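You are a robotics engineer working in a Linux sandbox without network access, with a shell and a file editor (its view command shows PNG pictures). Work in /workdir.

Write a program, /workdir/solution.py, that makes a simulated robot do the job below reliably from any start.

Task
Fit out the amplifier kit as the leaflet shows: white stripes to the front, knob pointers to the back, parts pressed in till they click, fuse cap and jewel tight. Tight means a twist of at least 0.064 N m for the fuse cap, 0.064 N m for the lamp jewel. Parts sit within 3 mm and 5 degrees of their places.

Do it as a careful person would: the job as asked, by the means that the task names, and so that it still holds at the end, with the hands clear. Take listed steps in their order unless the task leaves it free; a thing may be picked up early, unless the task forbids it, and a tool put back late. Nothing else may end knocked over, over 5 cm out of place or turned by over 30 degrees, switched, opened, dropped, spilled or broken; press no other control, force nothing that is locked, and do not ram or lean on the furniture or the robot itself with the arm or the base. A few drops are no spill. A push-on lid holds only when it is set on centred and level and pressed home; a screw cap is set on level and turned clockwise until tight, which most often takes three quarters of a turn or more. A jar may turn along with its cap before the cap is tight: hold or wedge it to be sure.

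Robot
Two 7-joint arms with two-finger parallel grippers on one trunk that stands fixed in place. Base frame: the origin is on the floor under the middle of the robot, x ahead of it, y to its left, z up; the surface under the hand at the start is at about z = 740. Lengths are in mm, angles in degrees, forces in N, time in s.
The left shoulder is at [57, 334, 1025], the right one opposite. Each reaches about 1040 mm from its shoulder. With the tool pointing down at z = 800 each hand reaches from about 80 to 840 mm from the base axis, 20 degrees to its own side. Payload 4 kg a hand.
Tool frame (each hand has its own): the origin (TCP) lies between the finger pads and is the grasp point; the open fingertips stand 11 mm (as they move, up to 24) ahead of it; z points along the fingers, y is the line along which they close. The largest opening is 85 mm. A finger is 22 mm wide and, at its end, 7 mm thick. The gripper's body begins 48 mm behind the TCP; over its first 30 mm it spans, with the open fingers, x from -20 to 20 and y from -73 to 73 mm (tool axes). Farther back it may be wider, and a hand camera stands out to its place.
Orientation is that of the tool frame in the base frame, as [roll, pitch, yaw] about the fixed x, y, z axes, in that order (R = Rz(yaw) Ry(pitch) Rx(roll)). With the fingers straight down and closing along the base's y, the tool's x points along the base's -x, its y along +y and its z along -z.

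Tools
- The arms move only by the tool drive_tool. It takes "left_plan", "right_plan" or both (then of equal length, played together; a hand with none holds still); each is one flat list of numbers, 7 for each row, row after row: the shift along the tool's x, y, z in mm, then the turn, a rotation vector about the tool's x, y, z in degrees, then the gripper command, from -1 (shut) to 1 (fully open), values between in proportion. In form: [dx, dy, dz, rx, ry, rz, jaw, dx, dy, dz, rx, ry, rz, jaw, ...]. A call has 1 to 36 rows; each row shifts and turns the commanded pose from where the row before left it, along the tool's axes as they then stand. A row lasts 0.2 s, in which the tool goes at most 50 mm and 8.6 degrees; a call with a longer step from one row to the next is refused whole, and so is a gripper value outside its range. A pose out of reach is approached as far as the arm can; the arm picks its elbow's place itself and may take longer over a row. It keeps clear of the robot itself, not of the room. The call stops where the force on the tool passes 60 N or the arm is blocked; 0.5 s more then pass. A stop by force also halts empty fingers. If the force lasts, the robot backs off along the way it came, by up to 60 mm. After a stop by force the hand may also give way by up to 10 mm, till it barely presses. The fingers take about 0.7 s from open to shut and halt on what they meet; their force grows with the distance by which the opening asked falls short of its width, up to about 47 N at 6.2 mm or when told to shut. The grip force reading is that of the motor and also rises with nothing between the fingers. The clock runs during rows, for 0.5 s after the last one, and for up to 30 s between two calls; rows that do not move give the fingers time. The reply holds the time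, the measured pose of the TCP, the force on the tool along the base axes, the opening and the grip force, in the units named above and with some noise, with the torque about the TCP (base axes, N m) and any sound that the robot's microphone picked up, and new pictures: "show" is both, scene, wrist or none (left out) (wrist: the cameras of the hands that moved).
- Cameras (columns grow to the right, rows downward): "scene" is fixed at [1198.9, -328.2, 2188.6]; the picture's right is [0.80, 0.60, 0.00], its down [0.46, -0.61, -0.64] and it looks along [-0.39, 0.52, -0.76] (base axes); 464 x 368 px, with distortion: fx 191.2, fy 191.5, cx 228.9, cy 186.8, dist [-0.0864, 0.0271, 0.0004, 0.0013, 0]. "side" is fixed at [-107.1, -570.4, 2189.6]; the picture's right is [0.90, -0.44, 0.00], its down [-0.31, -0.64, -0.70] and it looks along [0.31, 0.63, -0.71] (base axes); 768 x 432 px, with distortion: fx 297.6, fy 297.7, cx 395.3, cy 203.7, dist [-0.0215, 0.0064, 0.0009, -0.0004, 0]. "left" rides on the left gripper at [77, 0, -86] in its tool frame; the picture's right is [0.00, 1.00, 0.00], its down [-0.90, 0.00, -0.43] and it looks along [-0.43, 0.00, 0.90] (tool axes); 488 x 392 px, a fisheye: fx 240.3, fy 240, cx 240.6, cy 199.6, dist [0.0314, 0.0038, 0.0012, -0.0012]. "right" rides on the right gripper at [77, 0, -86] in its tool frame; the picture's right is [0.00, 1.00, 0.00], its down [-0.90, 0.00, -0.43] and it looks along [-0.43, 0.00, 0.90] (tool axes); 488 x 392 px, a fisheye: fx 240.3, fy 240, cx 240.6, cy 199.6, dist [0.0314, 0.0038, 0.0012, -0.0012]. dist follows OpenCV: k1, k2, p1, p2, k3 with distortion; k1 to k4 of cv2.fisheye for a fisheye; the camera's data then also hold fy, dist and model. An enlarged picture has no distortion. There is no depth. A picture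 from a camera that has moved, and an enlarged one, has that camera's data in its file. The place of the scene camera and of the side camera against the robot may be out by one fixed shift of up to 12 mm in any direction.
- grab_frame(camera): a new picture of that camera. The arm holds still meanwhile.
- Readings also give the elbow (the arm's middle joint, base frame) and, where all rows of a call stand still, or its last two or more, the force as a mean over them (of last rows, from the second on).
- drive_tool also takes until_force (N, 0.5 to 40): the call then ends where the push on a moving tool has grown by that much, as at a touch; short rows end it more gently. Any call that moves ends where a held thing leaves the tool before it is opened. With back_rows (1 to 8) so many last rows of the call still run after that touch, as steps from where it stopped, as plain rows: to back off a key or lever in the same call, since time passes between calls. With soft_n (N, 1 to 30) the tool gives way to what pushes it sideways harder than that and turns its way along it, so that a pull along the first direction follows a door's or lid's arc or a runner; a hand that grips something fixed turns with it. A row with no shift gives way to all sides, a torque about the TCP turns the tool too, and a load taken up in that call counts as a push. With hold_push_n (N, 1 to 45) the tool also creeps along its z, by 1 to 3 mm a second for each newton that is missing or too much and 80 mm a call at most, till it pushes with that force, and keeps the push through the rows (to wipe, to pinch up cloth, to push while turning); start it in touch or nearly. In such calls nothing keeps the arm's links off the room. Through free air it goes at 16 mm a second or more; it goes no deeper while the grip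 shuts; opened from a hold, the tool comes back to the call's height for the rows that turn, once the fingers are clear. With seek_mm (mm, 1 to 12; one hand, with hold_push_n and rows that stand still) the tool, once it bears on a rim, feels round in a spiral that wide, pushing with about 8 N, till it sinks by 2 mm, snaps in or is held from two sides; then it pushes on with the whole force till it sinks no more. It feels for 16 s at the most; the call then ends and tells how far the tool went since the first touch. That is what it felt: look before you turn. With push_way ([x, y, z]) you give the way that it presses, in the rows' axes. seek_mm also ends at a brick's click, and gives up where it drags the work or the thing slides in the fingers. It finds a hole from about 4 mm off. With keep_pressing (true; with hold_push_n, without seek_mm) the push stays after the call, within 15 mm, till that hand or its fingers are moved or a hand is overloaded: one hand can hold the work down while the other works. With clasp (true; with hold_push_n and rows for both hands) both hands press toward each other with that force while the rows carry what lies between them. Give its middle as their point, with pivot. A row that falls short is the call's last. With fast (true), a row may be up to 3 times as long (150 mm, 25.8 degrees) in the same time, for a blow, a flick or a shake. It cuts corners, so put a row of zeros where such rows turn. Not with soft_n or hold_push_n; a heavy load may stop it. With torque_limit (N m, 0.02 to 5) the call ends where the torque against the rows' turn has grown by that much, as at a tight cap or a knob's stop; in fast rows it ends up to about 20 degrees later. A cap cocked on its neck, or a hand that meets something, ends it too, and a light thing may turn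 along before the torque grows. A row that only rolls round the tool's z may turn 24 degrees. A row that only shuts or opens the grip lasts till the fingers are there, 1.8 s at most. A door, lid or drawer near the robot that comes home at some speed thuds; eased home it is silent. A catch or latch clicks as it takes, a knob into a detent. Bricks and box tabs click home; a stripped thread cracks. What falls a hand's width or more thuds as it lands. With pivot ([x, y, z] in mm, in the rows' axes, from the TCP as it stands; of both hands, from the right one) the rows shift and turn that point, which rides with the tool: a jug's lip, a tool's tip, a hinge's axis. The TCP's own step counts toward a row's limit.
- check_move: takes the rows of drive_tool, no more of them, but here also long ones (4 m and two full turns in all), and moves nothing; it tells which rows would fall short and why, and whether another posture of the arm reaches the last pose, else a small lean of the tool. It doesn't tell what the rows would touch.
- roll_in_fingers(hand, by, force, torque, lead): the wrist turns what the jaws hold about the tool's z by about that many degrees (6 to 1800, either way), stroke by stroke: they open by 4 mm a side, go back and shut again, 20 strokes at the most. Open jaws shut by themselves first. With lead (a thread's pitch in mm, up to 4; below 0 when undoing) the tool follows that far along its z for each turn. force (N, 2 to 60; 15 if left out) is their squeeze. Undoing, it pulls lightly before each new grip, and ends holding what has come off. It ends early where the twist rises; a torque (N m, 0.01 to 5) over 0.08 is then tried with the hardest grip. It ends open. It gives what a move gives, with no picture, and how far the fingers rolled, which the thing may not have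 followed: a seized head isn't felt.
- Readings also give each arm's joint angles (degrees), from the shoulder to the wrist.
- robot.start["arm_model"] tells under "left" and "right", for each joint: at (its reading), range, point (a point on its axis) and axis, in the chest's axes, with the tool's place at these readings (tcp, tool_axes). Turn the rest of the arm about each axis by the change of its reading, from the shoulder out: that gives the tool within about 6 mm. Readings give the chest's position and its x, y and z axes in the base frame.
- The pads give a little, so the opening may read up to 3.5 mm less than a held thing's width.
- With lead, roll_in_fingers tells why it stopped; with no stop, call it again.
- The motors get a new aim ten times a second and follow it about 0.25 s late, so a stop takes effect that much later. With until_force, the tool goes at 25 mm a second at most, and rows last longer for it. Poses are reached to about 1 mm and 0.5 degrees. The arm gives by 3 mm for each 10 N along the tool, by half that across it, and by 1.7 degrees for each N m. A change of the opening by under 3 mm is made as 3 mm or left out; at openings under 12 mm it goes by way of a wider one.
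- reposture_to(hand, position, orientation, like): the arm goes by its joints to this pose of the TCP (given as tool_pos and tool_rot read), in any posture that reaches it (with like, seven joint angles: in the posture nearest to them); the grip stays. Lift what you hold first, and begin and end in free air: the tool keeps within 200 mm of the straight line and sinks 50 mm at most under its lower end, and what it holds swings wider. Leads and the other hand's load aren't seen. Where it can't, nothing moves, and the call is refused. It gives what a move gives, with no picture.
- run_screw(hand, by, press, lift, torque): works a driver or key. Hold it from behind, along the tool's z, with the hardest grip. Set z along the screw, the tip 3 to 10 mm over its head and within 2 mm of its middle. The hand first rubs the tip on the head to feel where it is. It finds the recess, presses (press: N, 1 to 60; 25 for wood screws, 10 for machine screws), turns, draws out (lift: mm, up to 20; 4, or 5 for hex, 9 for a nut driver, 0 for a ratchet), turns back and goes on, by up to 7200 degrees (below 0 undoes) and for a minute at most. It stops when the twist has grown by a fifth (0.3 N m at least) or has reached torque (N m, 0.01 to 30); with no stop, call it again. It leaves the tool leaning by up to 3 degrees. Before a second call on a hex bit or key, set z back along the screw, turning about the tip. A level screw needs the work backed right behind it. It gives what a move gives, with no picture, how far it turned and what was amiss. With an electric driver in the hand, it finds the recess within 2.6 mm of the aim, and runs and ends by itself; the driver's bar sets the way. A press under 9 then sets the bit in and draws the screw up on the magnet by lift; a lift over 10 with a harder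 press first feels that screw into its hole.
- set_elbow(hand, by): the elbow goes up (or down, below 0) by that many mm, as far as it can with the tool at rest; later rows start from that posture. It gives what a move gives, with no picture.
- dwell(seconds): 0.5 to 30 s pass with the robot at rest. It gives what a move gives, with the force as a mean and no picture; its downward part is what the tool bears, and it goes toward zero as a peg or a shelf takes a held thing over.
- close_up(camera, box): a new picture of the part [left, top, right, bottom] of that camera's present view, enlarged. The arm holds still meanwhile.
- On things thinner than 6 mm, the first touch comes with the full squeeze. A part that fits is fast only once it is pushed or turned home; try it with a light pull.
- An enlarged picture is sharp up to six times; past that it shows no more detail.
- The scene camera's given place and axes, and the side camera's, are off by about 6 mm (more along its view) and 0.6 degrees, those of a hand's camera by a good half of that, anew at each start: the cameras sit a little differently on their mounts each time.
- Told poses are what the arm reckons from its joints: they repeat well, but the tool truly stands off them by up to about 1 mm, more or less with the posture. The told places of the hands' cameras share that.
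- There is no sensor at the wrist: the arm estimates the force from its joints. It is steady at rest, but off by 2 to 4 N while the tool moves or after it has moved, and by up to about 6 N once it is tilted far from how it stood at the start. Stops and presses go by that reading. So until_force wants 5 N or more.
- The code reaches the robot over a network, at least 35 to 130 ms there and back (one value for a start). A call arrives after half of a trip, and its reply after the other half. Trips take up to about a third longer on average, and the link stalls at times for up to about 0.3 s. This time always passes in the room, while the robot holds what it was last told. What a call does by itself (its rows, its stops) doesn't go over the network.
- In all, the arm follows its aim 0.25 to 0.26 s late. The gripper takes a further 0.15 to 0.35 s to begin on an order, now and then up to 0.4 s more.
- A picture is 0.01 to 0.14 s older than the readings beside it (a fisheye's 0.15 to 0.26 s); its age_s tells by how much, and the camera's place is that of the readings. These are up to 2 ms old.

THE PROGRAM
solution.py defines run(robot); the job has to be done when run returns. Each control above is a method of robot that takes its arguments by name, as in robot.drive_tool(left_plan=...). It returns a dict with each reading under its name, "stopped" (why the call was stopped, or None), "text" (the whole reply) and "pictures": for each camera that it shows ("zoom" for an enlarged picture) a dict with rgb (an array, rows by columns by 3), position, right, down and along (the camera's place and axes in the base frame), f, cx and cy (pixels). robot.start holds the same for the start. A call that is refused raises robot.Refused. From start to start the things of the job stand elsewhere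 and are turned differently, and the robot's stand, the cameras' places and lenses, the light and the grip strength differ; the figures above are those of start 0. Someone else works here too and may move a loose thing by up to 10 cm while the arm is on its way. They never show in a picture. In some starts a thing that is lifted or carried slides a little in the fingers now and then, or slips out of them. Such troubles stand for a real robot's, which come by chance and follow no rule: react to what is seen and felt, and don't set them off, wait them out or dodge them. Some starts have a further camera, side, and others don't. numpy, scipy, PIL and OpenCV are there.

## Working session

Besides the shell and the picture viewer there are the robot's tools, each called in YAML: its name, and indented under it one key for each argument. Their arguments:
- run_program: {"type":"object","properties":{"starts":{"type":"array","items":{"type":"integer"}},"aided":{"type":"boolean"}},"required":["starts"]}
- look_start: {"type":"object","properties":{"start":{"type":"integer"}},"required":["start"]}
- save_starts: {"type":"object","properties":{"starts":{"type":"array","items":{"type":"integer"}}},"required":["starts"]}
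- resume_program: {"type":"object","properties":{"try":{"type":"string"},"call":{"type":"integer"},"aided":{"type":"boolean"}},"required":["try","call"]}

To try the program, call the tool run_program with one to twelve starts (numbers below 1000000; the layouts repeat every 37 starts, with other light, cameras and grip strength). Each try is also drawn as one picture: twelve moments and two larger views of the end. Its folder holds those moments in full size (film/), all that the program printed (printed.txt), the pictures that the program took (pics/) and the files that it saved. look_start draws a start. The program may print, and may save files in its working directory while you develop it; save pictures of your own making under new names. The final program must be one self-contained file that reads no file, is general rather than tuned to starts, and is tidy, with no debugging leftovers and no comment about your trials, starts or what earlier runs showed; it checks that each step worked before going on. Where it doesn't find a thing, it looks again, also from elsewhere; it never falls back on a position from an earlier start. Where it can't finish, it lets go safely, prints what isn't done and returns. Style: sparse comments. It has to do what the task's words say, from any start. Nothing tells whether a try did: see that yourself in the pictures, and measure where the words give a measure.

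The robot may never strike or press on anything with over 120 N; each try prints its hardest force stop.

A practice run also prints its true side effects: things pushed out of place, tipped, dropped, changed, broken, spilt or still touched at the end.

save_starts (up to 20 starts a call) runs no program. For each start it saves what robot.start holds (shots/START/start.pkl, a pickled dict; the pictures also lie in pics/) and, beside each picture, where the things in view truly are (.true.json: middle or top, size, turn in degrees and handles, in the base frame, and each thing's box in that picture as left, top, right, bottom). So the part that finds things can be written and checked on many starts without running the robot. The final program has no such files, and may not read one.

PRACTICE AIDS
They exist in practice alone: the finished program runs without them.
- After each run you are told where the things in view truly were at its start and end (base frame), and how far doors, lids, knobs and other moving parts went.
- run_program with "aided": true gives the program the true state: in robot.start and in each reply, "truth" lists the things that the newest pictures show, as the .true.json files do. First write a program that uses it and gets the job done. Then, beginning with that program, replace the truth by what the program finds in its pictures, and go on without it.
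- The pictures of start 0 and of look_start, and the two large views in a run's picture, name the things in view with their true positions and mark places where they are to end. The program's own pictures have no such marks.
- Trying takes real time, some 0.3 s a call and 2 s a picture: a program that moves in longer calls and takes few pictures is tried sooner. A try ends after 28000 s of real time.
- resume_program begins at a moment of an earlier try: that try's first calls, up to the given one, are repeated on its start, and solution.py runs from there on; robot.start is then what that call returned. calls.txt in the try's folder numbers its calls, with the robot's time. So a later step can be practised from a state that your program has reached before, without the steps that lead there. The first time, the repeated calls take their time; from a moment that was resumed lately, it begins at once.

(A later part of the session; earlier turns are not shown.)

```bash
cd /workdir; sed -n 700,1200p solution.py
```

```text
        if goal.home:
            return goal.kind.rim - goal.kind.seat
        in_hole = self.stand.covers(goal.foot, 12) or goal.foot[2] < self.level(goal.foot) - 6
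        return SPIGOT * (goal.upright and in_hole)

    def obstacles(self, but=None):
        """Rows of (x, y, yaw, half length, half width, corner radius, top); the leaflet slopes up behind the kit."""
        rows = [(self.back + 500 + 20 * k, 0, 0, 500, 2000, 0, TABLE + 35 * (k + 1)) for k in range(9)]
        if self.tray is None:
            return rows + [(0, 0, 0, 2000, 2000, 0, 870)]
        rows.append((0, 0, 0, 2000, 2000, 0, TABLE))
        boxes = [(self.chassis, 0, 0, 200, 100, 0, DECK), (self.block, 0, 0, BOARD, BOARD, 0, BLOCK_TOP),
                 (self.tray, 0, 0, BOARD, BOARD, 0, TRAY_FLOOR)]
        for s in (-1, 1):
            boxes += [(self.chassis, s * 160, 70, 36, 27, 0, 858), (self.chassis, s * 162, -70, 0, 0, 8, 812),
                      (self.tray, s * (BOARD - RIM / 2), 0, RIM / 2, BOARD, 0, TRAY_RIM),
                      (self.tray, 0, s * (BOARD - RIM / 2), BOARD, RIM / 2, 0, TRAY_RIM)]
        boxes += [(self.chassis, x, y, 0, 0, 16 if z > DECK else 3, SOCKET_TOP) for x, y, z in LANDMARKS]
        if self.stand is not None:
            boxes.append((self.stand, 0, 0, 12, 12, 0, STAND_TOP))
        rows += [(*frame.at(x, y, 0)[:2], frame.yaw, *size) for frame, x, y, *size in boxes]
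        return rows + [row for part in self.parts if part is not but for row in part.obstacles()]

    def mark_back(self):
        """Notes how far back the kit reaches."""
        corners = [getattr(self, name).at(*corner, 0)[0]
                   for name, half in HALVES.items() for corner in half * grid((-1, 1), (-1, 1))]
        ends = [max(part.foot[0], 2 * part.middle[0] - part.foot[0]) + part.kind.radius for part in self.parts]
        self.back = max(self.back, max(corners) + 25, *np.add(ends, 5))

    def guesses(self, name, views, middle, half, lying, count):
        """The best matches for a part that stands or lies within `half` of the middle, on whatever is there."""
        kind = KINDS[name]
        tiles = middle * (1, 1, 0) + grid(*(np.arange(-h, h + 1, 32) for h in np.broadcast_to(half, 2)), [0])
        tiles = tiles[tiles[:, 0] < self.back + 48]
        levels = self.level(tiles[:, None] + grid((-15, 15), (-15, 15), [0]))
        spots = np.unique((tiles[:, None] + levels[..., None] * UP).reshape(-1, 3), axis=0)
        if not len(spots):
            return []
        axes = heading(np.arange(0., 360, 15)) if lying else UP[None]
        axis, foot = np.tile(axes, (len(spots), 1)), np.repeat(spots, len(axes), 0)
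        level = foot[:, 2].copy()
        if lying:
            foot = foot + UP * kind.radius - axis * kind.length / 2
        elif kind.plug:
            foot[level == BLOCK_TOP] -= SPIGOT * UP
        step = 4 if lying and name != 'fuse' else 2
        around = np.arange(step / 2 - 16, 16, step)
        scores, feet = best_of(name, views, foot, axis, grid(around, around, [0]), 0.55 * step)
        middles = feet + axis * kind.length / 2
        scores[self.level(middles) != level] = 0
        found = []
        while len(found) < count and scores.max() > 0.15:
            k = scores.argmax()
            score, foot, way = refine(name, views, feet[k], axis[k], (1.5, 0.6), turn=3 * lying, pitch=1.5 * lying)
            found.append(Part(name, foot, way, score=score))
            scores[(np.linalg.norm(middles - middles[k], axis=1) < 20) & (axis @ axis[k] > -0.5)] = 0
        return found

    def settled(self, guess, views):
        """The pose and score of a guessed part, from close pictures of it."""
        name, steps = guess.name, (3, 1.5, 0.6, 0.3)
        starts = [guess if guess.upright else reversed_part(guess)]
        if starts[0].foot[2] > self.level(guess.middle) + 4 and not guess.home:
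            starts.append(Part(name, np.r_[guess.middle[:2], self.level(guess.middle)], UP))
        if guess.lying:
            starts = [laid(name, np.r_[part.middle[:2], self.level(part.middle)], bearing(part.axis) + turn)
                      for part in [guess] + self.guesses(name, views, guess.middle, 16, True, 1) for turn in (0, 180)]
        fits = [(fitted(start, views, steps), 0) for start in starts]
        for start in starts:    # it may rest on something
            fit = fitted(start, views, steps, True)
            if max(fit.foot[2] - start.foot[2], fit.top[2] - start.top[2]) > 4:
                fits.append((fit, 0.15))
        if not guess.home and not guess.kind.short:
            fits.append((self.leaning(guess, views), -0.15))
        part = max(fits, key=lambda fit: fit[0].score - fit[1])[0]
        if part.lying:    # a long straight edge fits as well further along
            part.score -= 0.5 * max(score_of(replace(part, foot=part.foot + k * part.kind.length * part.axis), views)
                                    for k in (-0.7, 0.7))
        return replace(part, mark=None, failures=guess.failures)

    def leaning(self, guess, views):
        """The best match near the guess for a part that leans on something; so free a fit is marked down."""
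        yaws, slopes = grid(np.arange(0, 360, 12), (30, 42, 54, 66, 78)).T
        axes, around = unit(heading(yaws) + np.tan(np.radians(slopes))[:, None] * UP), np.arange(-32, 33, 4)
        feet = np.r_[guess.middle[:2], self.level(guess.middle)] - axes * (1, 1, 0) * guess.kind.length / 2
        scores, feet = best_of(guess.name, views, feet, axes, grid(around, around, np.arange(-12, 25, 6)), 2.5)
        fits = [refine(guess.name, views, feet[k], axes[k], (1.5, 0.6, 0.3), turn=2.5, pitch=2.5, rise=1)
                for k in np.argsort(-scores)[:4]]
        part = Part(guess.name, *max(fits, key=lambda fit: fit[0])[1:])
        return replace(part, score=score_of(part, views) * (part.axis[2] < 0.99) - 0.3)

    def in_holes(self, name, views):
        places = holes_of(self.block) if KINDS[name].plug else [self.stand.at(0, 0, TRAY_FLOOR)] * (name == 'fuse')
        fits = [refine(name, views, place, UP, (0.6, 0.3)) for place in places]
        return [Part(name, foot, UP, score=score) for score, foot, _ in fits]

    def find_stand(self, views):
        """The fuse's little block stands in a corner of the tray."""
        fits = [refit('stand', views, Frame(self.tray.at(x, y, 0), self.tray.yaw), (1.5, 0.5))
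                for x, y in PITCH * grid((-1, 1), (-1, 1))]
        self.stand = max(fits, key=lambda fit: fit[0])[1]

    def missing(self):
        return [name for name, kind in KINDS.items() if sum(p.name == name for p in self.parts) < kind.count]

    def admit(self, guesses, least):
        for part in sorted(guesses, key=lambda p: -p.score):
            if part.score >= least and part.name in self.missing() and not any(map(part.overlaps, self.parts)):
                part.home = next((place for place in PLACES if place[0] == part.name and part.upright
                                  and np.linalg.norm(part.foot - self.target(place).foot) < 6), None)
                part.fast = part.fast and bool(part.home)
                self.parts.append(part)

    def candidates(self, names, views, middle, half, count):
        found = [part for name in names for part in self.in_holes(name, views)]
        found += [part for name in names for lying in (False, True)
                  for part in self.guesses(name, views, middle, half, lying, count)]
        return sorted(found, key=lambda part: -part.score)


# ---------------------------------------------------------------- the arms

SHOULDER, UPPER_ARM, FOREARM, WRIST, REACH = np.array([60., 332., 1025.]), 420.8, 314.4, 309.5, 728.
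JOINT_LIMITS = np.array([175, 126, 175, 145, 175, 117, 175])
SLIDE = 18.    # room left under a held part, which may slide in the fingers
CAMERA, ACROSS, DOWN = np.array([77., 0., -86.]), np.array([0., 1., 0.]), np.diag([1., -1., -1.])


def attitude(yaw, lean):
    """The tool pointing down with its camera toward `yaw`, then leant by a level rotation vector."""
    return Rotation.from_rotvec(lean, degrees=True).as_matrix() @ rot(UP, yaw) @ DOWN


def yaw_and_lean(R):
    lean = unit(np.cross(-UP, R[:, 2])) * np.degrees(np.arccos(np.clip(-R[2, 2], -1, 1)))
    return bearing(rot(lean, -1) @ R[:, 0]), lean


def joints(side, p, R, swivel=30.):
    """Joint angles for tool poses, and how far the wrist is from the shoulder."""
    mirror = np.array([1., side, 1.])
    R = R * mirror[:, None] * mirror
    to_wrist = p * mirror - WRIST * R[:, :, 2] - SHOULDER
    far = np.linalg.norm(to_wrist, axis=1)
    u, length = unit(to_wrist), np.clip(far, 120, 734)[:, None]
    v = unit(UP - u * u[:, 2:])
    k = (UPPER_ARM ** 2 - FOREARM ** 2 + length ** 2) / (2 * length)
    elbow = k * u + np.sqrt(UPPER_ARM ** 2 - k ** 2) * (heading(swivel)[0] * v + heading(swivel)[1] * np.cross(v, u))
    q, frame = [], np.eye(3)
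    for link in (unit(elbow), unit(length * u - elbow), R[:, :, 2]):
        local = (link[:, None] @ frame)[:, 0]
        q += [bearing(local), np.degrees(np.arccos(np.clip(local[:, 2], -1, 1)))]
        frame = frame @ rot(UP, q[-2]) @ rot(ACROSS, q[-1])
    return np.stack([-q[0], *q[1:], bearing((-R[:, None, :, 0] @ frame)[:, 0])], 1), far


def penalty(x, least, enough):
    return np.where(x < least, np.inf, ramp(x, enough, least) ** 2)


def strain(side, p, R):
    """The cost of holding tool poses: infinite out of reach, small well within it."""
    q, far = joints(side, p, R)
    room = (JOINT_LIMITS - abs(q)).min(1)
    return (8 * penalty(REACH - far, 0, 30) + 15 * penalty(room, 6, 25) + 15 * penalty(far, 300, 400)
            + 15 * penalty(q[:, 5], 12, 30))


def within_reach(side, p, R):
    """The poses, drawn level toward the shoulder where they are too far from it."""
    to_wrist = p - WRIST * R[:, :, 2] - SHOULDER * (1, side, 1)
    spare = np.sqrt(np.maximum(REACH ** 2 - to_wrist[:, 2] ** 2, 1)) - np.hypot(*to_wrist.T[:2])
    return p + np.minimum(spare, 0)[:, None] * unit(to_wrist * (1, 1, 0))


def fingertip(width):
    return np.interp(width, (0, 20, 40, 60, 85), (24, 24.2, 22.9, 19, 11))


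def hand_shape(width, play=0.):
    """The gripper, opened by `play` beyond that width, as balls (x, y, z, radius) in the tool frame."""
    h, tip = (width + play) / 2, fingertip(width)
    finger = np.vstack([
        grid(np.linspace(-11, 11, 5), (h, h + 7), [tip], [0]), grid((-11, 11), (h, h + 7), tip - np.r_[6, 13, 24], [0]),
        grid((-7, 0, 7), [h + 13], tip - np.r_[7, 20, 33], [0]), grid((-7, 7), (h + 10, h + 23), [tip - 46], [7.5]),
        grid((-12, 12), [h / 2 + 6], [-42], [7]), grid((-7, 7), [h / 2 + 40], [-45], [8]),
        grid((-13, 13), (10, 22), [-55], [7]), grid((-8, 8), (12, 34, 56), [-68], [13]),
        [(-40, 9, -92, 14), (58, 25, -150, 28)]])
    body = np.vstack([grid([0], [0], np.arange(-125, -350, -45), [48]), [(86, 0, -98, 21), (55, 0, -105, 20)]])
    return np.vstack([finger, finger * (1, -1, 1, 1), body])


def distances(balls, p, R, obstacles, margin):
    """For each obstacle near the balls at those poses: their distances beside it and above it, and their radii."""
    x, y, z = (p[:, :, None] + R @ balls[:, :3].T).astype(np.float32).transpose(1, 0, 2)
    size = balls[:, 3].astype(np.float32)
    low, bounds = (z - size).min(0), np.array([(x - size).min(), (y - size).min(), (x + size).max(), (y + size).max()])
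    for cx, cy, yaw, hx, hy, radius, top in np.asarray(obstacles, np.float32):
        near, reach = low < top + margin, np.hypot(hx, hy) + radius + margin
        if near.any() and bounds[0] - reach < cx < bounds[2] + reach and bounds[1] - reach < cy < bounds[3] + reach:
            c, s, _ = heading(yaw)
            u, v = x[:, near] - cx, y[:, near] - cy
            beside = np.hypot(np.maximum(abs(c * u + s * v) - hx, 0), np.maximum(abs(c * v - s * u) - hy, 0)) - radius
            yield np.maximum(beside, 0), z[:, near] - top, size[near]


def crowding(balls, p, R, obstacles, least=1., enough=9.):
    """The cost of coming straight down to the poses: infinite where something is in the way."""
    cost = np.zeros(len(p))
    for beside, above, size in distances(balls, p, R, obstacles, enough):
        cost += penalty((np.hypot(beside, np.maximum(above, 0)) - size).min(1), least, enough) ** 2
    return 30 * cost


def headroom(balls, p, R, obstacles, margin):
    """How far the poses have to rise to pass over everything."""
    return max([0.] + [np.where(beside - size < margin, margin + size - above, 0).max()
                       for beside, above, size in distances(balls, p, R, obstacles, margin)])


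def has_sunk(before, gap, depth):
    """Whether a part's heights over its seat show that it has gone from the rim to the bottom."""
    return 0.6 * depth < before - gap < depth + 2


class Trouble(Exception):
    """A step did not go as planned."""


class Hand:
    def __init__(self, job, index):
        self.job, self.robot, self.index = job, job.robot, index
        self.name, self.side = (('left', 1), ('right', -1))[index]
        self.lens, self.camera = self.robot.start['pictures'][self.name], Camera()
        self.opening = float(self.reading('grip_width'))
        self.held = None            # the part between the fingers, in the tool frame
        self.pulling = False        # it is drawing that part off its seat
        self.drift = np.zeros(3)    # how far from its aim it felt the sockets with the shields
        self.misses = []            # (point, how far from it this hand's camera saw the landmark there)

    def reading(self, key):
        return np.array(self.job.reply[f'{self.name}_{key}'], float)

    @property
    def p(self):
        return self.reading('tool_pos') + self.camera.offset

    @property
    def R(self):
        return Rotation.from_euler('xyz', self.reading('tool_rot'), degrees=True).as_matrix()

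    @property
    def width(self):
        return float(self.reading('grip_width'))

    @property
    def shape(self):
        balls = hand_shape(max(self.width, self.opening))
        if self.held:
            radius, length = self.held.kind.radius, self.held.kind.length
            centres = self.held.foot + np.linspace(0.6 * radius, length - 0.6 * radius, 8)[:, None] * self.held.axis
            centres = np.vstack([centres, centres[::7] + (0, 0, SLIDE)])
            balls = np.vstack([balls, np.c_[centres, np.full(10, radius)]])
        return balls

    @property
    def carried(self):
        return self.held.moved(self.p, self.R)

    def distance(self, part):
        gaps = distances(self.shape, self.p[None], self.R[None], part.obstacles(), 1000)
        return min((np.hypot(beside, np.maximum(above, 0)) - size).min() for beside, above, size in gaps)

    def closed_on(self, part):
        return 2 * min(wall[1] for wall in part.kind.walls) - 3.5 < self.width < 2 * part.kind.radius + 2.5

    def pose_for(self, goal):
        """The tool pose that brings the held part there."""
        R = goal.frame @ self.held.frame.T
        return goal.foot - R @ self.held.foot, R

    def rows(self, poses, stride=45., swing=8., start=None):
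        """Rows that lead from the start, or the present pose, through the poses."""
        (p, R), rows = start or (self.p, self.R), []
        for p1, R1 in poses:
            turn = Rotation.from_matrix(R.T @ R1).as_rotvec(degrees=True)
            roll = np.linalg.norm(np.r_[p1 - p, turn[:2]]) < 1e-6
            n = int(max(np.linalg.norm(p1 - p) / stride, np.linalg.norm(turn) / (23 if roll else swing))) + 1
            rows += [np.r_[(p1 - p) / n @ R @ rot(turn, i / n), turn / n] for i in range(n)]
            p, R = p1, R1
        return rows

    def plan(self, rows):
        jaw = np.clip(self.opening / 42.5 - 1, -1, 1)
        return {f'{self.name}_plan': [round(float(x), 5) for row in rows for x in (*row, jaw)]}

    def drive(self, rows, still=0, **options):
        """Plays the rows; tells why they were cut short, if they were."""
        rows = list(rows) + [np.zeros(6)] * still
        for i in range(0, len(rows), 36):
            self.job.note(self.robot.drive_tool(**self.plan(rows[i:i + 36]), **options))
            if self.job.reply['stopped']:
                break
        return self.job.reply['stopped']

    def move(self, p, R=None, stride=45., still=2, **options):
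        return self.drive(self.rows([(p, self.R if R is None else R)], stride), still, **options)

    def is_at(self, p, R, within):
        return np.linalg.norm(self.p - p) < within and np.linalg.norm(self.R - R) < 0.018 * within

    def settle(self, p, R, stride=45.):
        for _ in range(2):
            if self.move(p, R, stride):
                raise Trouble(f"the {self.name} hand was stopped: {self.job.reply['stopped']}")
            if self.is_at(p, R, 1.2):
                return
        if not self.is_at(p, R, 3):
            raise Trouble(f'the {self.name} hand falls short of its pose')

    def grip(self, opening):
        self.opening = opening
        self.drive([], 2)

    def push(self, force, **options):
        """Presses straight down with that force; the push stays till a lighter one eases it."""
        return self.drive([], 8, hold_push_n=force, push_way=(-UP @ self.R).tolist(), **options)

    def seek(self, spiral):
        """Feels round under a light push till the held part sinks."""
        self.push(10, seek_mm=spiral)
        self.push(4)

    def is_hemmed_in(self):
        """Whether the held part, lifted a little, is stopped on every side."""
        ends, ring = [], 3.5 * heading(np.array([0., 180, 90, 270]))
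        for step in np.diff([0 * UP, 4 * UP, *(ring + 4 * UP), 4 * UP, 0 * UP], axis=0):
            self.drive([np.r_[step @ self.R, 0, 0, 0]], 3)
            ends.append(self.p)
        return np.ptp(ends, axis=0)[:2].max() < 4

    def touch_down(self, p, R, stride):
        return self.move(p, R, stride, 0, until_force=8)

    def peck(self, p, R, depth):
        """Sets the held shield down lightly, each time where its socket most likely is; tells whether it sank."""
        shifts = grid(*[np.arange(-4, 4.1, 0.25)] * 2, [0])
        odds, before = np.exp(-(shifts ** 2).sum(1) / 4), np.inf
        for _ in range(20):
            gap = self.p[2] - p[2]
            if gap < depth - 2 or has_sunk(before, gap, depth):
                self.drift += 0.7 * (self.p - p) * (1, 1, 0)
                return True
            far, on_valve = np.linalg.norm((p + shifts - self.p)[:, :2], axis=1), gap > 1.8 * depth
            odds *= 0.02 + (ramp(far, 1.2, 2.6) if on_valve else ramp(far, 0, 1.1) * ramp(far, 3.2, 1.8))
            aim, before = p + shifts[odds.argmax()], gap
            self.drive(self.rows([(self.p + 23 * UP, self.R), (aim + (gap + 23) * UP, R)], 6), 1)
            self.touch_down(aim - 10 * UP, R, 2.5)
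        return False

    def lift_off(self, height):
        """Raises the held part gently; tells whether it came."""
        start = self.p
        if self.move(start + height * UP, None, 2.5, 0, until_force=9) and self.p[2] < start[2] + 2.5:
            self.push(4)
            return False
        self.move(start + height * UP)
        return True

    def rise(self, obstacles):
        """Draws slowly straight up till the hand and its load are clear of everything."""
        for _ in range(3):
            p, R = self.p[None], self.R[None]
            lift = headroom(self.shape, p, R, obstacles, 16)
            line = within_reach(self.side, np.linspace(p[0], p[0] + lift * UP, int(lift / 15) + 2), R)
            if lift > 4:
                self.pass_through([(point, R[0]) for point in line[1:]])

    def route(self, p, R, obstacles, margin):
        """The better of the two ways round to a pose, as level waypoints above everything."""
        (yaw0, lean0), (yaw1, lean1), routes = yaw_and_lean(self.R), yaw_and_lean(R), []
        short = wrap(yaw1 - yaw0)
        for turn in (short, short - np.copysign(360, short)):
            n = int(max(np.linalg.norm(p - self.p) / 44, np.hypot(turn, np.linalg.norm(lean1 - lean0)) / 7.8)) + 2
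            t = np.linspace(0, 1, n)[:, None]
            ps, Rs = self.p + t * (p - self.p), attitude(yaw0 + t[:, 0] * turn, lean0 + t * (lean1 - lean0))
            ps[:, 2] = max(p[2], self.p[2])
            for _ in range(2):
                ps[:, 2] += headroom(self.shape, within_reach(self.side, ps, Rs), Rs, obstacles, margin)
            ps = within_reach(self.side, ps, Rs)
            q, _ = joints(self.side, ps, Rs)
            routes.append((1e3 * (abs(np.diff(q[:, 6])).max() > 180) + n + ps[0, 2] / 20, ps, Rs))
        return min(routes, key=lambda route: route[0])[1:]

    def travel(self, p, R, obstacles):
        """Up, across and straight down to the pose."""
        self.rise(obstacles)
        ps, Rs = self.route(p, R, obstacles, 22)
        up, down = (np.linspace(a, (*a[:2], ps[0, 2]), int((ps[0, 2] - a[2]) / 45) + 2) for a in (self.p, p))
        up, down = ([(a, b) for a in within_reach(self.side, line, b[None])[1:]]
                    for line, b in ((up, self.R), (down[::-1], R)))
        poses = up + list(zip(ps, Rs)) + down[:-1] + [(p, R)]
        poses.insert(len(up) + len(ps), (ps[-1], R))
        if not self.can_follow(poses):
            self.pass_through(up)
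            ps, _ = self.route(p, R, obstacles, 75)
            self.pass_through([(ps[0], self.R)])
            self.reposture(ps[-1], R)
            poses = [(ps[-1], R)] + down[:-1] + [(p, R)]
        self.pass_through(poses)
        if not self.is_at(p, R, 2):
            self.settle(p, R)

    def can_follow(self, poses):
        rows = self.rows(poses[::-len(poses) // 30][::-1], 4000, 180)
        return 'fall short' not in self.robot.check_move(**self.plan(rows))['text']

    def pass_through(self, poses, still=2, start=None):
        if self.drive(self.rows(poses, 49, 8.5, start), still):
            raise Trouble(f"the {self.name} hand was stopped: {self.job.reply['stopped']}")

    def reposture(self, p, R):
        like = joints(self.side, p[None], R[None])[0][0]
        try:
            self.job.note(self.robot.reposture_to(
                hand=self.name, position=(p - self.camera.offset).tolist(), like=like.tolist(),
                orientation=Rotation.from_matrix(R).as_euler('xyz', degrees=True).tolist()))
        except self.robot.Refused as refusal:
            raise Trouble(f'the {self.name} arm cannot get there: {refusal}')

    def pixel(self, points):
        """Where points of the tool frame lie in the hand camera's fisheye picture."""
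        c = (points - CAMERA) @ np.array([[0, 1, 0], [-0.903, 0, -0.429], [-0.429, 0, 0.903]]).T
        angle = np.arctan2(np.hypot(c[..., 0], c[..., 1]), c[..., 2])[..., None]
        radius = self.lens['f'] * angle * (1 + self.lens['dist'][0] * angle ** 2)
        return (self.lens['cx'], self.lens['cy']) + radius * unit(c[..., :2])

    def shoot(self, box):
        rows, columns = self.lens['rgb'].shape[:2]
        box = np.clip(box, 0, (columns - 1, rows - 1) * 2).astype(int).tolist()
        return View(self.robot.close_up(camera=self.name, box=box)['pictures']['zoom'], self.camera)

    def look(self, point, size):
        """An enlarged picture of the space `size` mm across round the point."""
        local = (point - self.p) @ self.R
        half = np.clip(self.lens['f'] * np.arctan(size / 2 / np.linalg.norm(local - CAMERA)), 40, 160)
        middle = np.clip(self.pixel(local), half, np.array(self.lens['rgb'].shape[1::-1]) - 1 - half)
        return self.shoot(np.r_[middle - half, middle + half])

    def look_wide(self):
        """An enlarged picture of all that the fingers leave free."""
        u, v = self.pixel(np.array([0, 0, fingertip(self.width) + 12]))
        return self.shoot((u - v / 2 - 10, 0, u + v / 2 + 10, v + 20))


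# ---------------------------------------------------------------- choosing grips

SPINS = np.arange(0., 360, 5)
SPIN_SUMS = np.add.outer(np.arange(len(SPINS)), np.arange(len(SPINS))) % len(SPINS)
PLAY, PALM, REGRIP = 8., 56., 14.


def holds_for(kind, upright):
    """Rows of (tilt against the part's axis, reach of the fingertips past it, height on the part, cost)."""
    tilts, heights, depths = range(-40, 41, 4), kind.grips[:1], (20, 9)
    if not upright:
        tilts = [s * t for s in (-1, 1) for t in range(30, 121, 6)]
        heights = kind.grips + (kind.grips[0] + 5,) * kind.short
        depths = kind.radius * np.array((0.6, 0.45, 0.3) + (0.1,) * kind.short)
    rows = set()
    for tilt, height in product(tilts, heights):
        c, s, _ = heading(abs(tilt))
        lowest = kind.lowest if upright or not kind.plug else SPIGOT + 2
        room = min((height - lowest - 11 * s) / max(c, 0.01), PALM - (kind.length - height) * c - kind.radius * s)
        for depth in {min(depth, room) for depth in depths}:
            if depth >= min(2.5 if upright else 4, *depths):
                cost = 0.3 * abs(tilt) * upright + abs(height - kind.grips[0]) / 6 + 9 * np.exp(-depth / 6)
                rows.add((tilt, depth, height, cost + 25 * (depth < 0.2 * kind.radius and not upright)))
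                if upright and kind.short and s > 0.2:    # the same with the part 5 mm off the middle of the pads
                    rows.add((tilt, depth + 5 * c / s, height + 5 / s, cost + 3))
    return np.array(sorted(rows))


def makeshift_holds(kind, depths):
    """The same anywhere along a lying part, only to get it elsewhere; the depths are shares of its radius."""
    rows = grid([s * t for s in (-1, 1) for t in range(30, 151, 12)], kind.radius * np.array(depths),
                np.linspace(kind.walls[0][0], kind.walls[-1][2], 7))
    tilt, depth, height = rows.T
    c, s, _ = heading(abs(tilt)).T
    fits = depth + np.maximum((kind.length - height) * c, -height * c) + kind.radius * s <= PALM
    return np.c_[rows, 30 * (height / kind.length - 0.5) ** 2 + 9 * np.exp(-depth / 6)][fits]


def tool_poses(part, holds, spins):
    """The tool's poses on the part, by hold and spin about the part's axis."""
    depth, height = holds.T[1:3, :, None, None]
    R = part.frame @ rot(UP, spins) @ DOWN @ rot(ACROSS, -holds[:, 0])[:, None]
    return part.foot + height * part.axis + (depth - fingertip(part.kind.width)) * R[..., 2], R
```

```bash
cd /workdir; sed -n 1200,1600p solution.py
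```

```text
def grip_costs(part, holds, obstacles):
    """The cost of having a hand on the part, by hand, hold and spin."""
    p, R = tool_poses(part, holds, SPINS)
    costs, chosen = np.full((2, *p.shape[:2]), np.inf, np.float32), R[..., 2, 2] < -0.1
    p, R = p[chosen], R[chosen]
    above = p + (60 if part.kind.short and part.upright else 90) * UP
    reach = np.array([strain(side, p, R) + 0.3 * strain(side, above, R) for side in (1, -1)]) + 60 * (R[:, 2, 2] > -0.3)
    able = np.isfinite(reach).any(0)
    if able.any():
        reach[:, able] += crowding(hand_shape(part.kind.width, PLAY), p[able], R[able], obstacles)
    for failed_p, failed_R in part.failures:
        reach += 40 * ramp(np.linalg.norm(p - failed_p, axis=1) + 40 * np.linalg.norm(R - failed_R, axis=(1, 2)), 20, 4)
    costs[:, chosen] = reach
    return costs


@dataclass
class Leg:
    """One carry: which hand holds which part how, and the pose that it is brought to."""
    cost: float
    part: Part = None
    goal: Part = None
    hand: int = 0
    hold: np.ndarray = None
    spin: float = 0.
    dragged: bool = False


class Carries:
    """The ways of taking hold of a part where it is."""

    def __init__(self, part, obstacles, makeshift=None):
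        holds = makeshift_holds(part.kind, makeshift) if makeshift else holds_for(part.kind, part.upright)
        costs = grip_costs(part, holds, obstacles) + holds[:, 3:].astype(np.float32)
        best = np.argsort(costs.min((0, 2)))[:80]
        self.part, self.obstacles, self.holds, self.costs = part, obstacles, holds[best], costs[:, best]

    def totals(self, goal):
        """The costs of carries to the goal, by hand, hold, turn of the part about its axis, and spin."""
        end = grip_costs(goal, self.holds, self.obstacles)
        if goal.home:    # from the front, the camera sees stripe and dials
            end += ramp(abs(wrap(SPINS)), 15, 45) * (5 if goal.kind.plug else 1.5)
        return self.costs[:, :, None] + end[:, :, SPIN_SUMS]

    def leg(self, goal, extra):
        """The cheapest carry to the goal, with an extra cost for each turn."""
        totals = self.totals(goal) + np.reshape(extra, (-1, 1)).astype(np.float32)
        hand, hold, turn, spin = np.unravel_index(totals.argmin(), totals.shape)
        goal = replace(goal, mark=rot(goal.axis, SPINS[turn]) @ goal.frame[:, 0])
        return Leg(totals[hand, hold, turn, spin], self.part, goal, int(hand), self.holds[hold], SPINS[spin])


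def cheapest(legs):
    return min([Leg(np.inf), *legs], key=lambda leg: leg.cost)


def free_spots(bench, part, near, count):
    """Clear places on the mat in front of the kit, the nearest first."""
    spots = grid(np.arange(320, 601, 40), np.arange(-540, 541, 45), [TABLE + 3])
    spots = spots[np.isfinite(crowding(np.array([[0, 0, 76, 75.]]), spots, np.eye(3),
                                       [row[:6] + (900,) for row in bench.obstacles(part) if row[6] > TABLE]))]
    picked = []
    for spot in sorted(spots - 3 * UP, key=lambda spot: np.linalg.norm(spot - near)):
        if len(picked) < count and all(np.linalg.norm(spot - other) > 110 for other in picked):
            picked.append(spot)
    return picked


def stops_for(bench, part, near):
    """Places where the part can stand for a while."""
    if part.kind.plug:
        stops = [Part(part.name, hole, UP) for hole in holes_of(bench.block)]
        return [stop for stop in stops if not any(stop.overlaps(other) for other in bench.parts if other is not part)]
    if part.name == 'fuse':
        return [Part('fuse', bench.stand.at(0, 0, TRAY_FLOOR), UP)]
    return [Part(part.name, spot, UP) for spot in free_spots(bench, part, near, 5)]


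def plan_leg(bench, part, target):
    """The next carry on the part's cheapest way home: straight there, or by way of stops for a new grip."""
    carries, legs, stops = Carries(part, bench.obstacles(part)), [], []
    if part.upright or part.name == 'fuse':
        legs.append(carries.leg(target, np.where(part.kind.keyed * SPINS > 0, np.inf, 0)))
        if legs[0].cost < REGRIP + 8:
            return legs[0]
    for stop in stops_for(bench, part, (part.foot + target.foot) / 2):
        onward = Carries(stop, carries.obstacles).totals(target).min((0, 1, 3))
        onward = np.roll(onward[::-1], 1) if part.kind.keyed and part.upright else onward.min()
        stops.append((stop, REGRIP + np.minimum(onward, 150)))
    legs += [carries.leg(*stop) for stop in stops]
    if not part.upright and cheapest(legs).cost > 4 * REGRIP:
        carries = Carries(part, carries.obstacles, (0.6, 0.3)) if part.lying else carries
        for spot, yaw in product(free_spots(bench, part, np.r_[430, 0.7 * part.foot[1], TABLE], 1), range(0, 360, 45)):
            rest = Carries(laid(part.name, spot, yaw), carries.obstacles)
            legs.append(carries.leg(rest.part, 2.5 * REGRIP + cheapest(rest.leg(*stop) for stop in stops).cost))
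    if part.lying and carries.costs.min() > 3 * REGRIP and not in_the_open(bench, part):
        legs += plan_drags(bench, part)
    return cheapest(legs)


def in_the_open(bench, part):
    return any(np.linalg.norm((spot - part.middle)[:2]) < 25 for spot in free_spots(bench, part, part.middle, 1))


def plan_drags(bench, part):
    """Short shifts of a lying part, by a shallow grip, to where a firm one has room."""
    obstacles, legs = bench.obstacles(part), []
    shallow, firm = Carries(part, obstacles, (0.15, -0.1, -0.3)), makeshift_holds(part.kind, [0.45])
    body = np.c_[np.outer(np.linspace(0.1, 0.9, 6) * part.kind.length, part.axis), np.full(6, 0.85 * part.kind.radius)]
    walls = [row for row in obstacles if row[6] > bench.level(part.middle)]
    for way in heading(bearing(part.axis) + np.arange(0., 360, 30)):
        path = [replace(part, foot=part.foot + way * far) for far in (12, 24, 36)]
        if np.isfinite(crowding(body, np.array([step.foot for step in path]), np.eye(3), walls)).all():
            totals = shallow.costs + np.max([grip_costs(step, shallow.holds, obstacles) for step in path], 0) / 2
            hand, hold, spin = np.unravel_index(totals.argmin(), totals.shape)
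            onward = (grip_costs(path[-1], firm, obstacles) + firm[:, 3:]).min()
            legs.append(Leg(4 * REGRIP + totals.min() / 2 + min(onward, 100), part, path[-1], int(hand),
                            shallow.holds[hold], SPINS[spin], True))
    return legs


def plan_room(bench, part):
    """A carry that takes the nearest loose neighbour out of the part's way."""
    def apart(other):
        return np.linalg.norm((other.middle - part.middle)[:2])
    for other in sorted(bench.parts, key=apart):
        if other is not part and other.upright and not other.home and apart(other) < 110:
            carries = Carries(other, bench.obstacles(other))
            leg = cheapest(carries.leg(stop, 0) for stop in stops_for(bench, other, other.foot) if apart(stop) > 110)
            if leg.part:
                return leg
    return Leg(np.inf)


def plan_strokes(bench, part, ranges, facing=False):
    """The hand, hold, first spin and range of spins that turn the part in its place most easily."""
    holds = holds_for(part.kind, True)
    costs = grip_costs(part, holds, bench.obstacles(part)) + holds[:, 3:] + facing * ramp(abs(wrap(SPINS)), 15, 60) * 8
    best = (np.inf,)
    for steps in np.array(ranges) // 5:
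        worst = costs[:, :, SPIN_SUMS[:steps + 1]].max(2) + 200 / steps
        hand, hold, spin = np.unravel_index(worst.argmin(), worst.shape)
        best = min(best, (worst[hand, hold, spin], int(hand), hold, SPINS[spin] + SPINS[steps], SPINS[steps]))
    if not np.isfinite(best[0]):
        raise Trouble(f'no hand can turn the {part.name}')
    return best[1], holds[best[2]], best[3], best[4]


# ---------------------------------------------------------------- looking round

class Station:
    """The robot at its bench, and what it has seen there."""

    def __init__(self, robot):
        self.robot, self.reply = robot, robot.start
        self.clicked = False        # a snap was heard, and no pop since
        self.shaken = []            # pressed parts that a hand was near when something popped
        self.hands, self.bench = [Hand(self, 0), Hand(self, 1)], Bench()
        self.dice = np.random.default_rng(0)
        self.dismissed = []         # guesses that a close look did not bear out

    def note(self, reply):
        self.reply, heard = reply, str(reply.get('heard'))
        if 'snap' in heard or 'pop' in heard:
            self.clicked = heard.rfind('snap') > heard.rfind('pop')
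        if 'pop' in heard and not any(hand.pulling for hand in self.hands):
            pressed = [part for part in self.bench.parts if part.fast and part.name in PRESSED]
            self.shaken += sorted(pressed, key=lambda part: min(hand.distance(part) for hand in self.hands))[:2]

    def go(self, hand, p, R):
        self.park(self.hands[1 - hand.index])
        unseen = [(0, 0, 0, 2000, 2000, 0, 828)] * int(np.linalg.norm((p - hand.p)[:2]) > 60)
        hand.travel(p, R, self.bench.obstacles() + unseen)

    def park(self, hand):
        p = np.array([380., 460. * hand.side, 1010.])
        if np.linalg.norm(hand.p - p) > 20:
            hand.travel(p, attitude(90. * hand.side, np.zeros(3)), self.bench.obstacles())

    def face(self, point, azimuth, slant, distance, hands=None, yaw=None, part=None):
        """Brings a camera to where it sees the point from about that side, slant and distance; returns its hand."""
        n, obstacles, best = 1500, self.bench.obstacles(), (np.inf,)
        for spread in (1, 2.5, 4):
            miss = self.dice.normal(size=(n, 6)) * spread
            away = rot(UP, azimuth + 11 * miss[:, 0]) @ rot(ACROSS, slant + 6 * miss[:, 1]) @ UP
            eye = point + away * distance * np.exp(0.12 * miss[:, 2:3])
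            turn = self.dice.uniform(0, 360, n) if yaw is None else yaw + 15 * miss[:, 3]
            R = attitude(turn, np.c_[12 * miss[:, 4:], np.zeros(n)])
            p = eye - R @ CAMERA
            aside = self.hands[0].pixel(((point - p)[:, None] @ R)[:, 0]) - (240, 135)
            cost = (miss[:, :3] ** 2).sum(1) + 0.3 * (miss[:, 3:] ** 2).sum(1) + ((aside / (60, 45)) ** 2).sum(1)
            cost += 25 * bool(part) * ramp(aside[:, 1], 45, 60)    # behind the fingers
            keep = np.argsort(cost)[:400]
            p, R, away, cost = p[keep], R[keep], away[keep], cost[keep]
            if part:
                sight = (point + away[:, None] * np.arange(part.kind.radius, 150, 6)[:, None]).reshape(-1, 3)
                hidden = crowding(np.zeros((1, 4)), sight, np.eye(3), self.bench.obstacles(part), 0.5, 14)
                cost += np.minimum(hidden.reshape(len(p), -1).max(1), 30) / 2
            for hand in hands or self.hands:
                total = (cost + 0.5 * strain(hand.side, p, R) + crowding(hand.shape, p, R, obstacles, 15, 30)
                         + np.linalg.norm(p - hand.p, axis=1) / 200 + np.linalg.norm(R - hand.R, axis=(1, 2)))
                k = total.argmin()
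                best = min(best, (total[k], hand, p[k], R[k]), key=lambda option: option[0])
            if best[0] < 15 * spread:
                break
        if not np.isfinite(best[0]):
            raise Trouble('no camera gets a view of the place')
        self.go(*best[1:])
        return best[1]

    def sweep(self):
        """Wide pictures of the whole table."""
        views = []
        for hand in self.hands:
            for x, y in ((470, 500), (700, 500), (700, 290), (470, 290), (470, 80), (700, 80)):
                point = np.array([x, y * hand.side, TABLE])
                views.append(self.face(point, 180, 18 if x > 600 else 3, 350, [hand]).look_wide())
            hand.camera.balance(views[-6:])
        return views

    def find_kit(self):
        """Wide pictures, with the chassis, the block and the tray that they show."""
        for _ in range(3):
            views = self.sweep()
            score, block, tray = find_boards(views)
            fits = [adjust(views, frame, 10) for _, frame in find_frames('chassis', views, 320, 360)[:4]]
            chassis, count = max(fits, key=lambda fit: fit[1])
            if count >= 4 and score > 0.45:
                return views, chassis, block, tray
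        raise Trouble('the kit is not to be seen')

    def survey(self):
        """Finds the chassis, the boards and the parts, and learns how the cameras are mounted."""
        bench = self.bench
        wide, bench.chassis, bench.block, bench.tray = self.find_kit()
        bench.mark_back()
        bench.parts = [Part('rectifier', hole, UP) for frame in (bench.block, bench.tray) for hole in holes_of(frame)]
        sockets, near = {}, {}
        for hand in self.hands[::-1]:
            sockets[hand] = self.study_chassis(hand)
            name = max(('block', 'tray'), key=lambda name: getattr(bench, name).origin[1] * hand.side)
            middle = getattr(bench, name).at(0, 0, 770)
            near[name] = [self.face(middle, side, 22, 270, [hand]).look(middle, 270) for side in (140, 220)]
        for reach in (8, 3):
            bench.chassis, _ = adjust(sum(sockets.values(), wide), bench.chassis, reach, [h.camera for h in self.hands])
        for view in near['block'] + near['tray']:
            view.correct()
        for hand, views in sockets.items():
            for view in views:
                self.note_misses(hand, view)

        bench.block, bench.tray = (refit(name, near[name], getattr(bench, name))[1] for name in ('block', 'tray'))
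        bench.parts = []
        bench.find_stand(near['tray'])
        bench.admit([part for name in KINDS if KINDS[name].plug for part in bench.in_holes(name, near['block'])]
                    + bench.in_holes('fuse', near['tray']), 0.62)
        bench.admit([part for name in bench.missing() if not KINDS[name].plug
                     for part in bench.guesses(name, near['tray'], bench.tray.origin, 96, False, 6)], 0.72)
        for part in bench.parts:
            if part.kind.keyed:
                part.mark = clear_mark(part, near['block' if part.kind.plug else 'tray'], 25)
            if part.score < 0.85:
                part.score = 0
        self.search(wide + near['block'] + near['tray'])

    def study_chassis(self, hand):
        """Pictures of the sockets with the hand turned three ways, which shows how its camera is mounted."""
        near = min((self.bench.chassis.at(x, 0, SOCKET_TOP) for x in (-60, 0, 60)),
                   key=lambda point: np.linalg.norm(point - SHOULDER * (1, hand.side, 1)))
        return [self.face(near, 180 if k == 0 else yaw, slant, distance, [hand], yaw).look(near, 220)
                for k, (yaw, slant, distance) in enumerate(((150 * hand.side, 20, 260), (60 * hand.side, 8, 190),
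                                                            (-70 * hand.side, 8, 190)))]

    def note_misses(self, hand, view):
        seen = sightings(view, self.bench.chassis, 4)
        hand.misses += [(point, point - self.bench.chassis.at(*mark)) for mark, point in seen]
        return len(seen)

    def check_chassis(self):
        """Follows the chassis if it has shifted a little; tells whether it was seen."""
        was = self.bench.chassis
        points = [was.at(x, -60, DECK) for x in (-50, 50)]
        chassis, count = adjust([self.face(point, was.yaw - 90, 12, 280).look(point, 260) for point in points], was, 14)
        if count >= 3 and self.bench.follow('chassis', chassis, 2.5):
            for hand in self.hands:
                hand.misses = []
        return count >= 3

    def check_board(self, name):
        """The same for the block or the tray."""
        middle = getattr(self.bench, name).at(0, 0, 770)
        views = [self.face(middle, side, 22, 280).look(middle, 300) for side in (140, 220)]
        score, frame = refit(name, views, getattr(self.bench, name))
        if score > 0.45:
            self.bench.follow(name, frame, 2.5)
        return score > 0.45

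    def check_near(self, point):
        """Checks whatever could have been pushed by work at the point."""
        for name, half in HALVES.items():
            if getattr(self.bench, name).covers(point, half + 60):
                if not (self.check_chassis() if name == 'chassis' else self.check_board(name)):
                    self.check_kit()

    def check_kit(self):
        """Wide pictures; follows the chassis and the boards if these show them elsewhere."""
        views, *frames = self.find_kit()
        for name, frame in zip(HALVES, frames):
            if self.bench.follow(name, frame, 15):
                self.check_chassis() if name == 'chassis' else self.check_board(name)
        return views

    def search(self, views, middle=np.array([600., 0., 0.]), half=(288, 608)):
        """Takes a close look at whatever in the pictures resembles a missing part; returns all that it made of them."""
        def alike(guess, others):
            return sum(other.name == guess.name and abs(other.axis @ guess.axis) > 0.7 and guess.overlaps(other)
                       for other in others)
        bench, tried, found = self.bench, [], []
        guesses = [replace(guess, score=guess.score - 0.35 * alike(guess, self.dismissed))
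                   for guess in bench.candidates(bench.missing(), views, middle, half, 6)]
        for guess in sorted(guesses, key=lambda guess: -guess.score):
            if guess.name not in bench.missing() or guess.score < 0.33 or alike(guess, tried) or len(tried) >= 12:
                continue
            rivals = [part for part in bench.parts if guess.overlaps(part)]
            for part in rivals:    # it may have been knocked aside
                if not part.home and guess.score > max(0.6, fitted(part, views, (1.5, 0.6)).score):
                    part.score = 0
            if not rivals:
                tried.append(guess)
                with suppress(Trouble):
                    found.append(self.examine(guess))
                    bench.admit(found[-1:], 0.85)
                    self.dismissed += [guess] * int(found[-1].score < 0.5)
        bench.mark_back()
        return found

    def examine(self, guess):
        """The part's pose and score from two close pictures."""
        middle, sides = guess.middle, (140, 220)
        if guess.lying:
            sides = sorted(bearing(guess.axis) + np.array([25, 155, 205, 335]), key=lambda side: heading(side)[0])[:2]
        views = [self.face(middle, side, 32, 230, part=guess).look(middle, guess.kind.length + 60) for side in sides]
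        part = self.bench.settled(guess, views)
        if part.name in COVERS and part.score > 0.5 and not guess.home:
            return self.right_way_round(part, views)
        if part.upright and part.kind.keyed:
            part.mark = clear_mark(part, views, 25)
        return part

    def right_way_round(self, part, views):
        """Turns the pose of a shield or the cap to agree with how its two ends look."""
        def facing(end, view):
            return unit(view.eye - end.top) @ end.axis
        votes, other = [], reversed_part(part)
        for end in (part, other):
            if end.axis[2] > -0.5 and max(facing(end, view) for view in views) < 0.5:
                with suppress(Trouble):
                    views = views + [self.face(end.top, bearing(end.axis), 48, 200, part=part).look(end.top, 90)]
            view = max(views, key=lambda view: facing(end, view))
            votes.append(ramp(facing(end, view), 0.2, 0.5) * looks_like_top(end, view))
        return part if votes[0] >= votes[1] else replace(other, score=max(part.score, score_of(other, views[:2])))

    def look_for(self, name, near):
        """Searches round the point for a part that has gone, then the whole table."""
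        near = np.r_[np.clip(near[:2], (300, -600), (780, 600)), TABLE]
        found = self.search([self.face(near, side, 15, 310).look(near, 380) for side in (120, 240)], near, 144)
        if name in self.bench.missing():
            found += self.search(self.check_kit())
        self.bench.admit([part for part in found if part.name == name], 0.62)

    def find_mark(self, part):
        """Looks at an upright part from one side after another till its mark shows squarely."""
        first = self.bench.chassis.yaw - 90 if part.home else 180
        point, slant = (part.foot + 20 * UP, 38) if part.kind.plug else (part.top, 22)
        seen = []
        for turn in (0, 70, -70, 140, -140):
            side = bearing(seen[0][1]) if seen else first + turn
            view = self.face(point, side, slant, 210, part=part).look(part.middle, part.kind.length + 30)
            fit = fitted(part, [view], (0.8, 0.4, 0.2))
            if fit.score > 0.42:
                seen = sorted(seen + marks_seen(fit, [view]), key=lambda reading: reading[0])
            if seen and (seen[0][0] < 20 or len(seen) == 3):
                break
        part.mark = seen[0][1] if seen else None


# ---------------------------------------------------------------- the job

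class Job(Station):
    def __init__(self, robot):
        super().__init__(robot)
        self.astray = {}            # where parts that have gone were last seen, by name
        self.source = None          # the held part as it was before it was taken
        self.reseated = Counter()

    def work(self):
        """Goes through the places in the leaflet's order, and back to any that comes undone."""
        steps, troubles = Counter(), Counter()
        while places := [place for place in PLACES if self.is_due(place) and steps[place] < 40 and troubles[place] < 7]:
            place = places[0]
```

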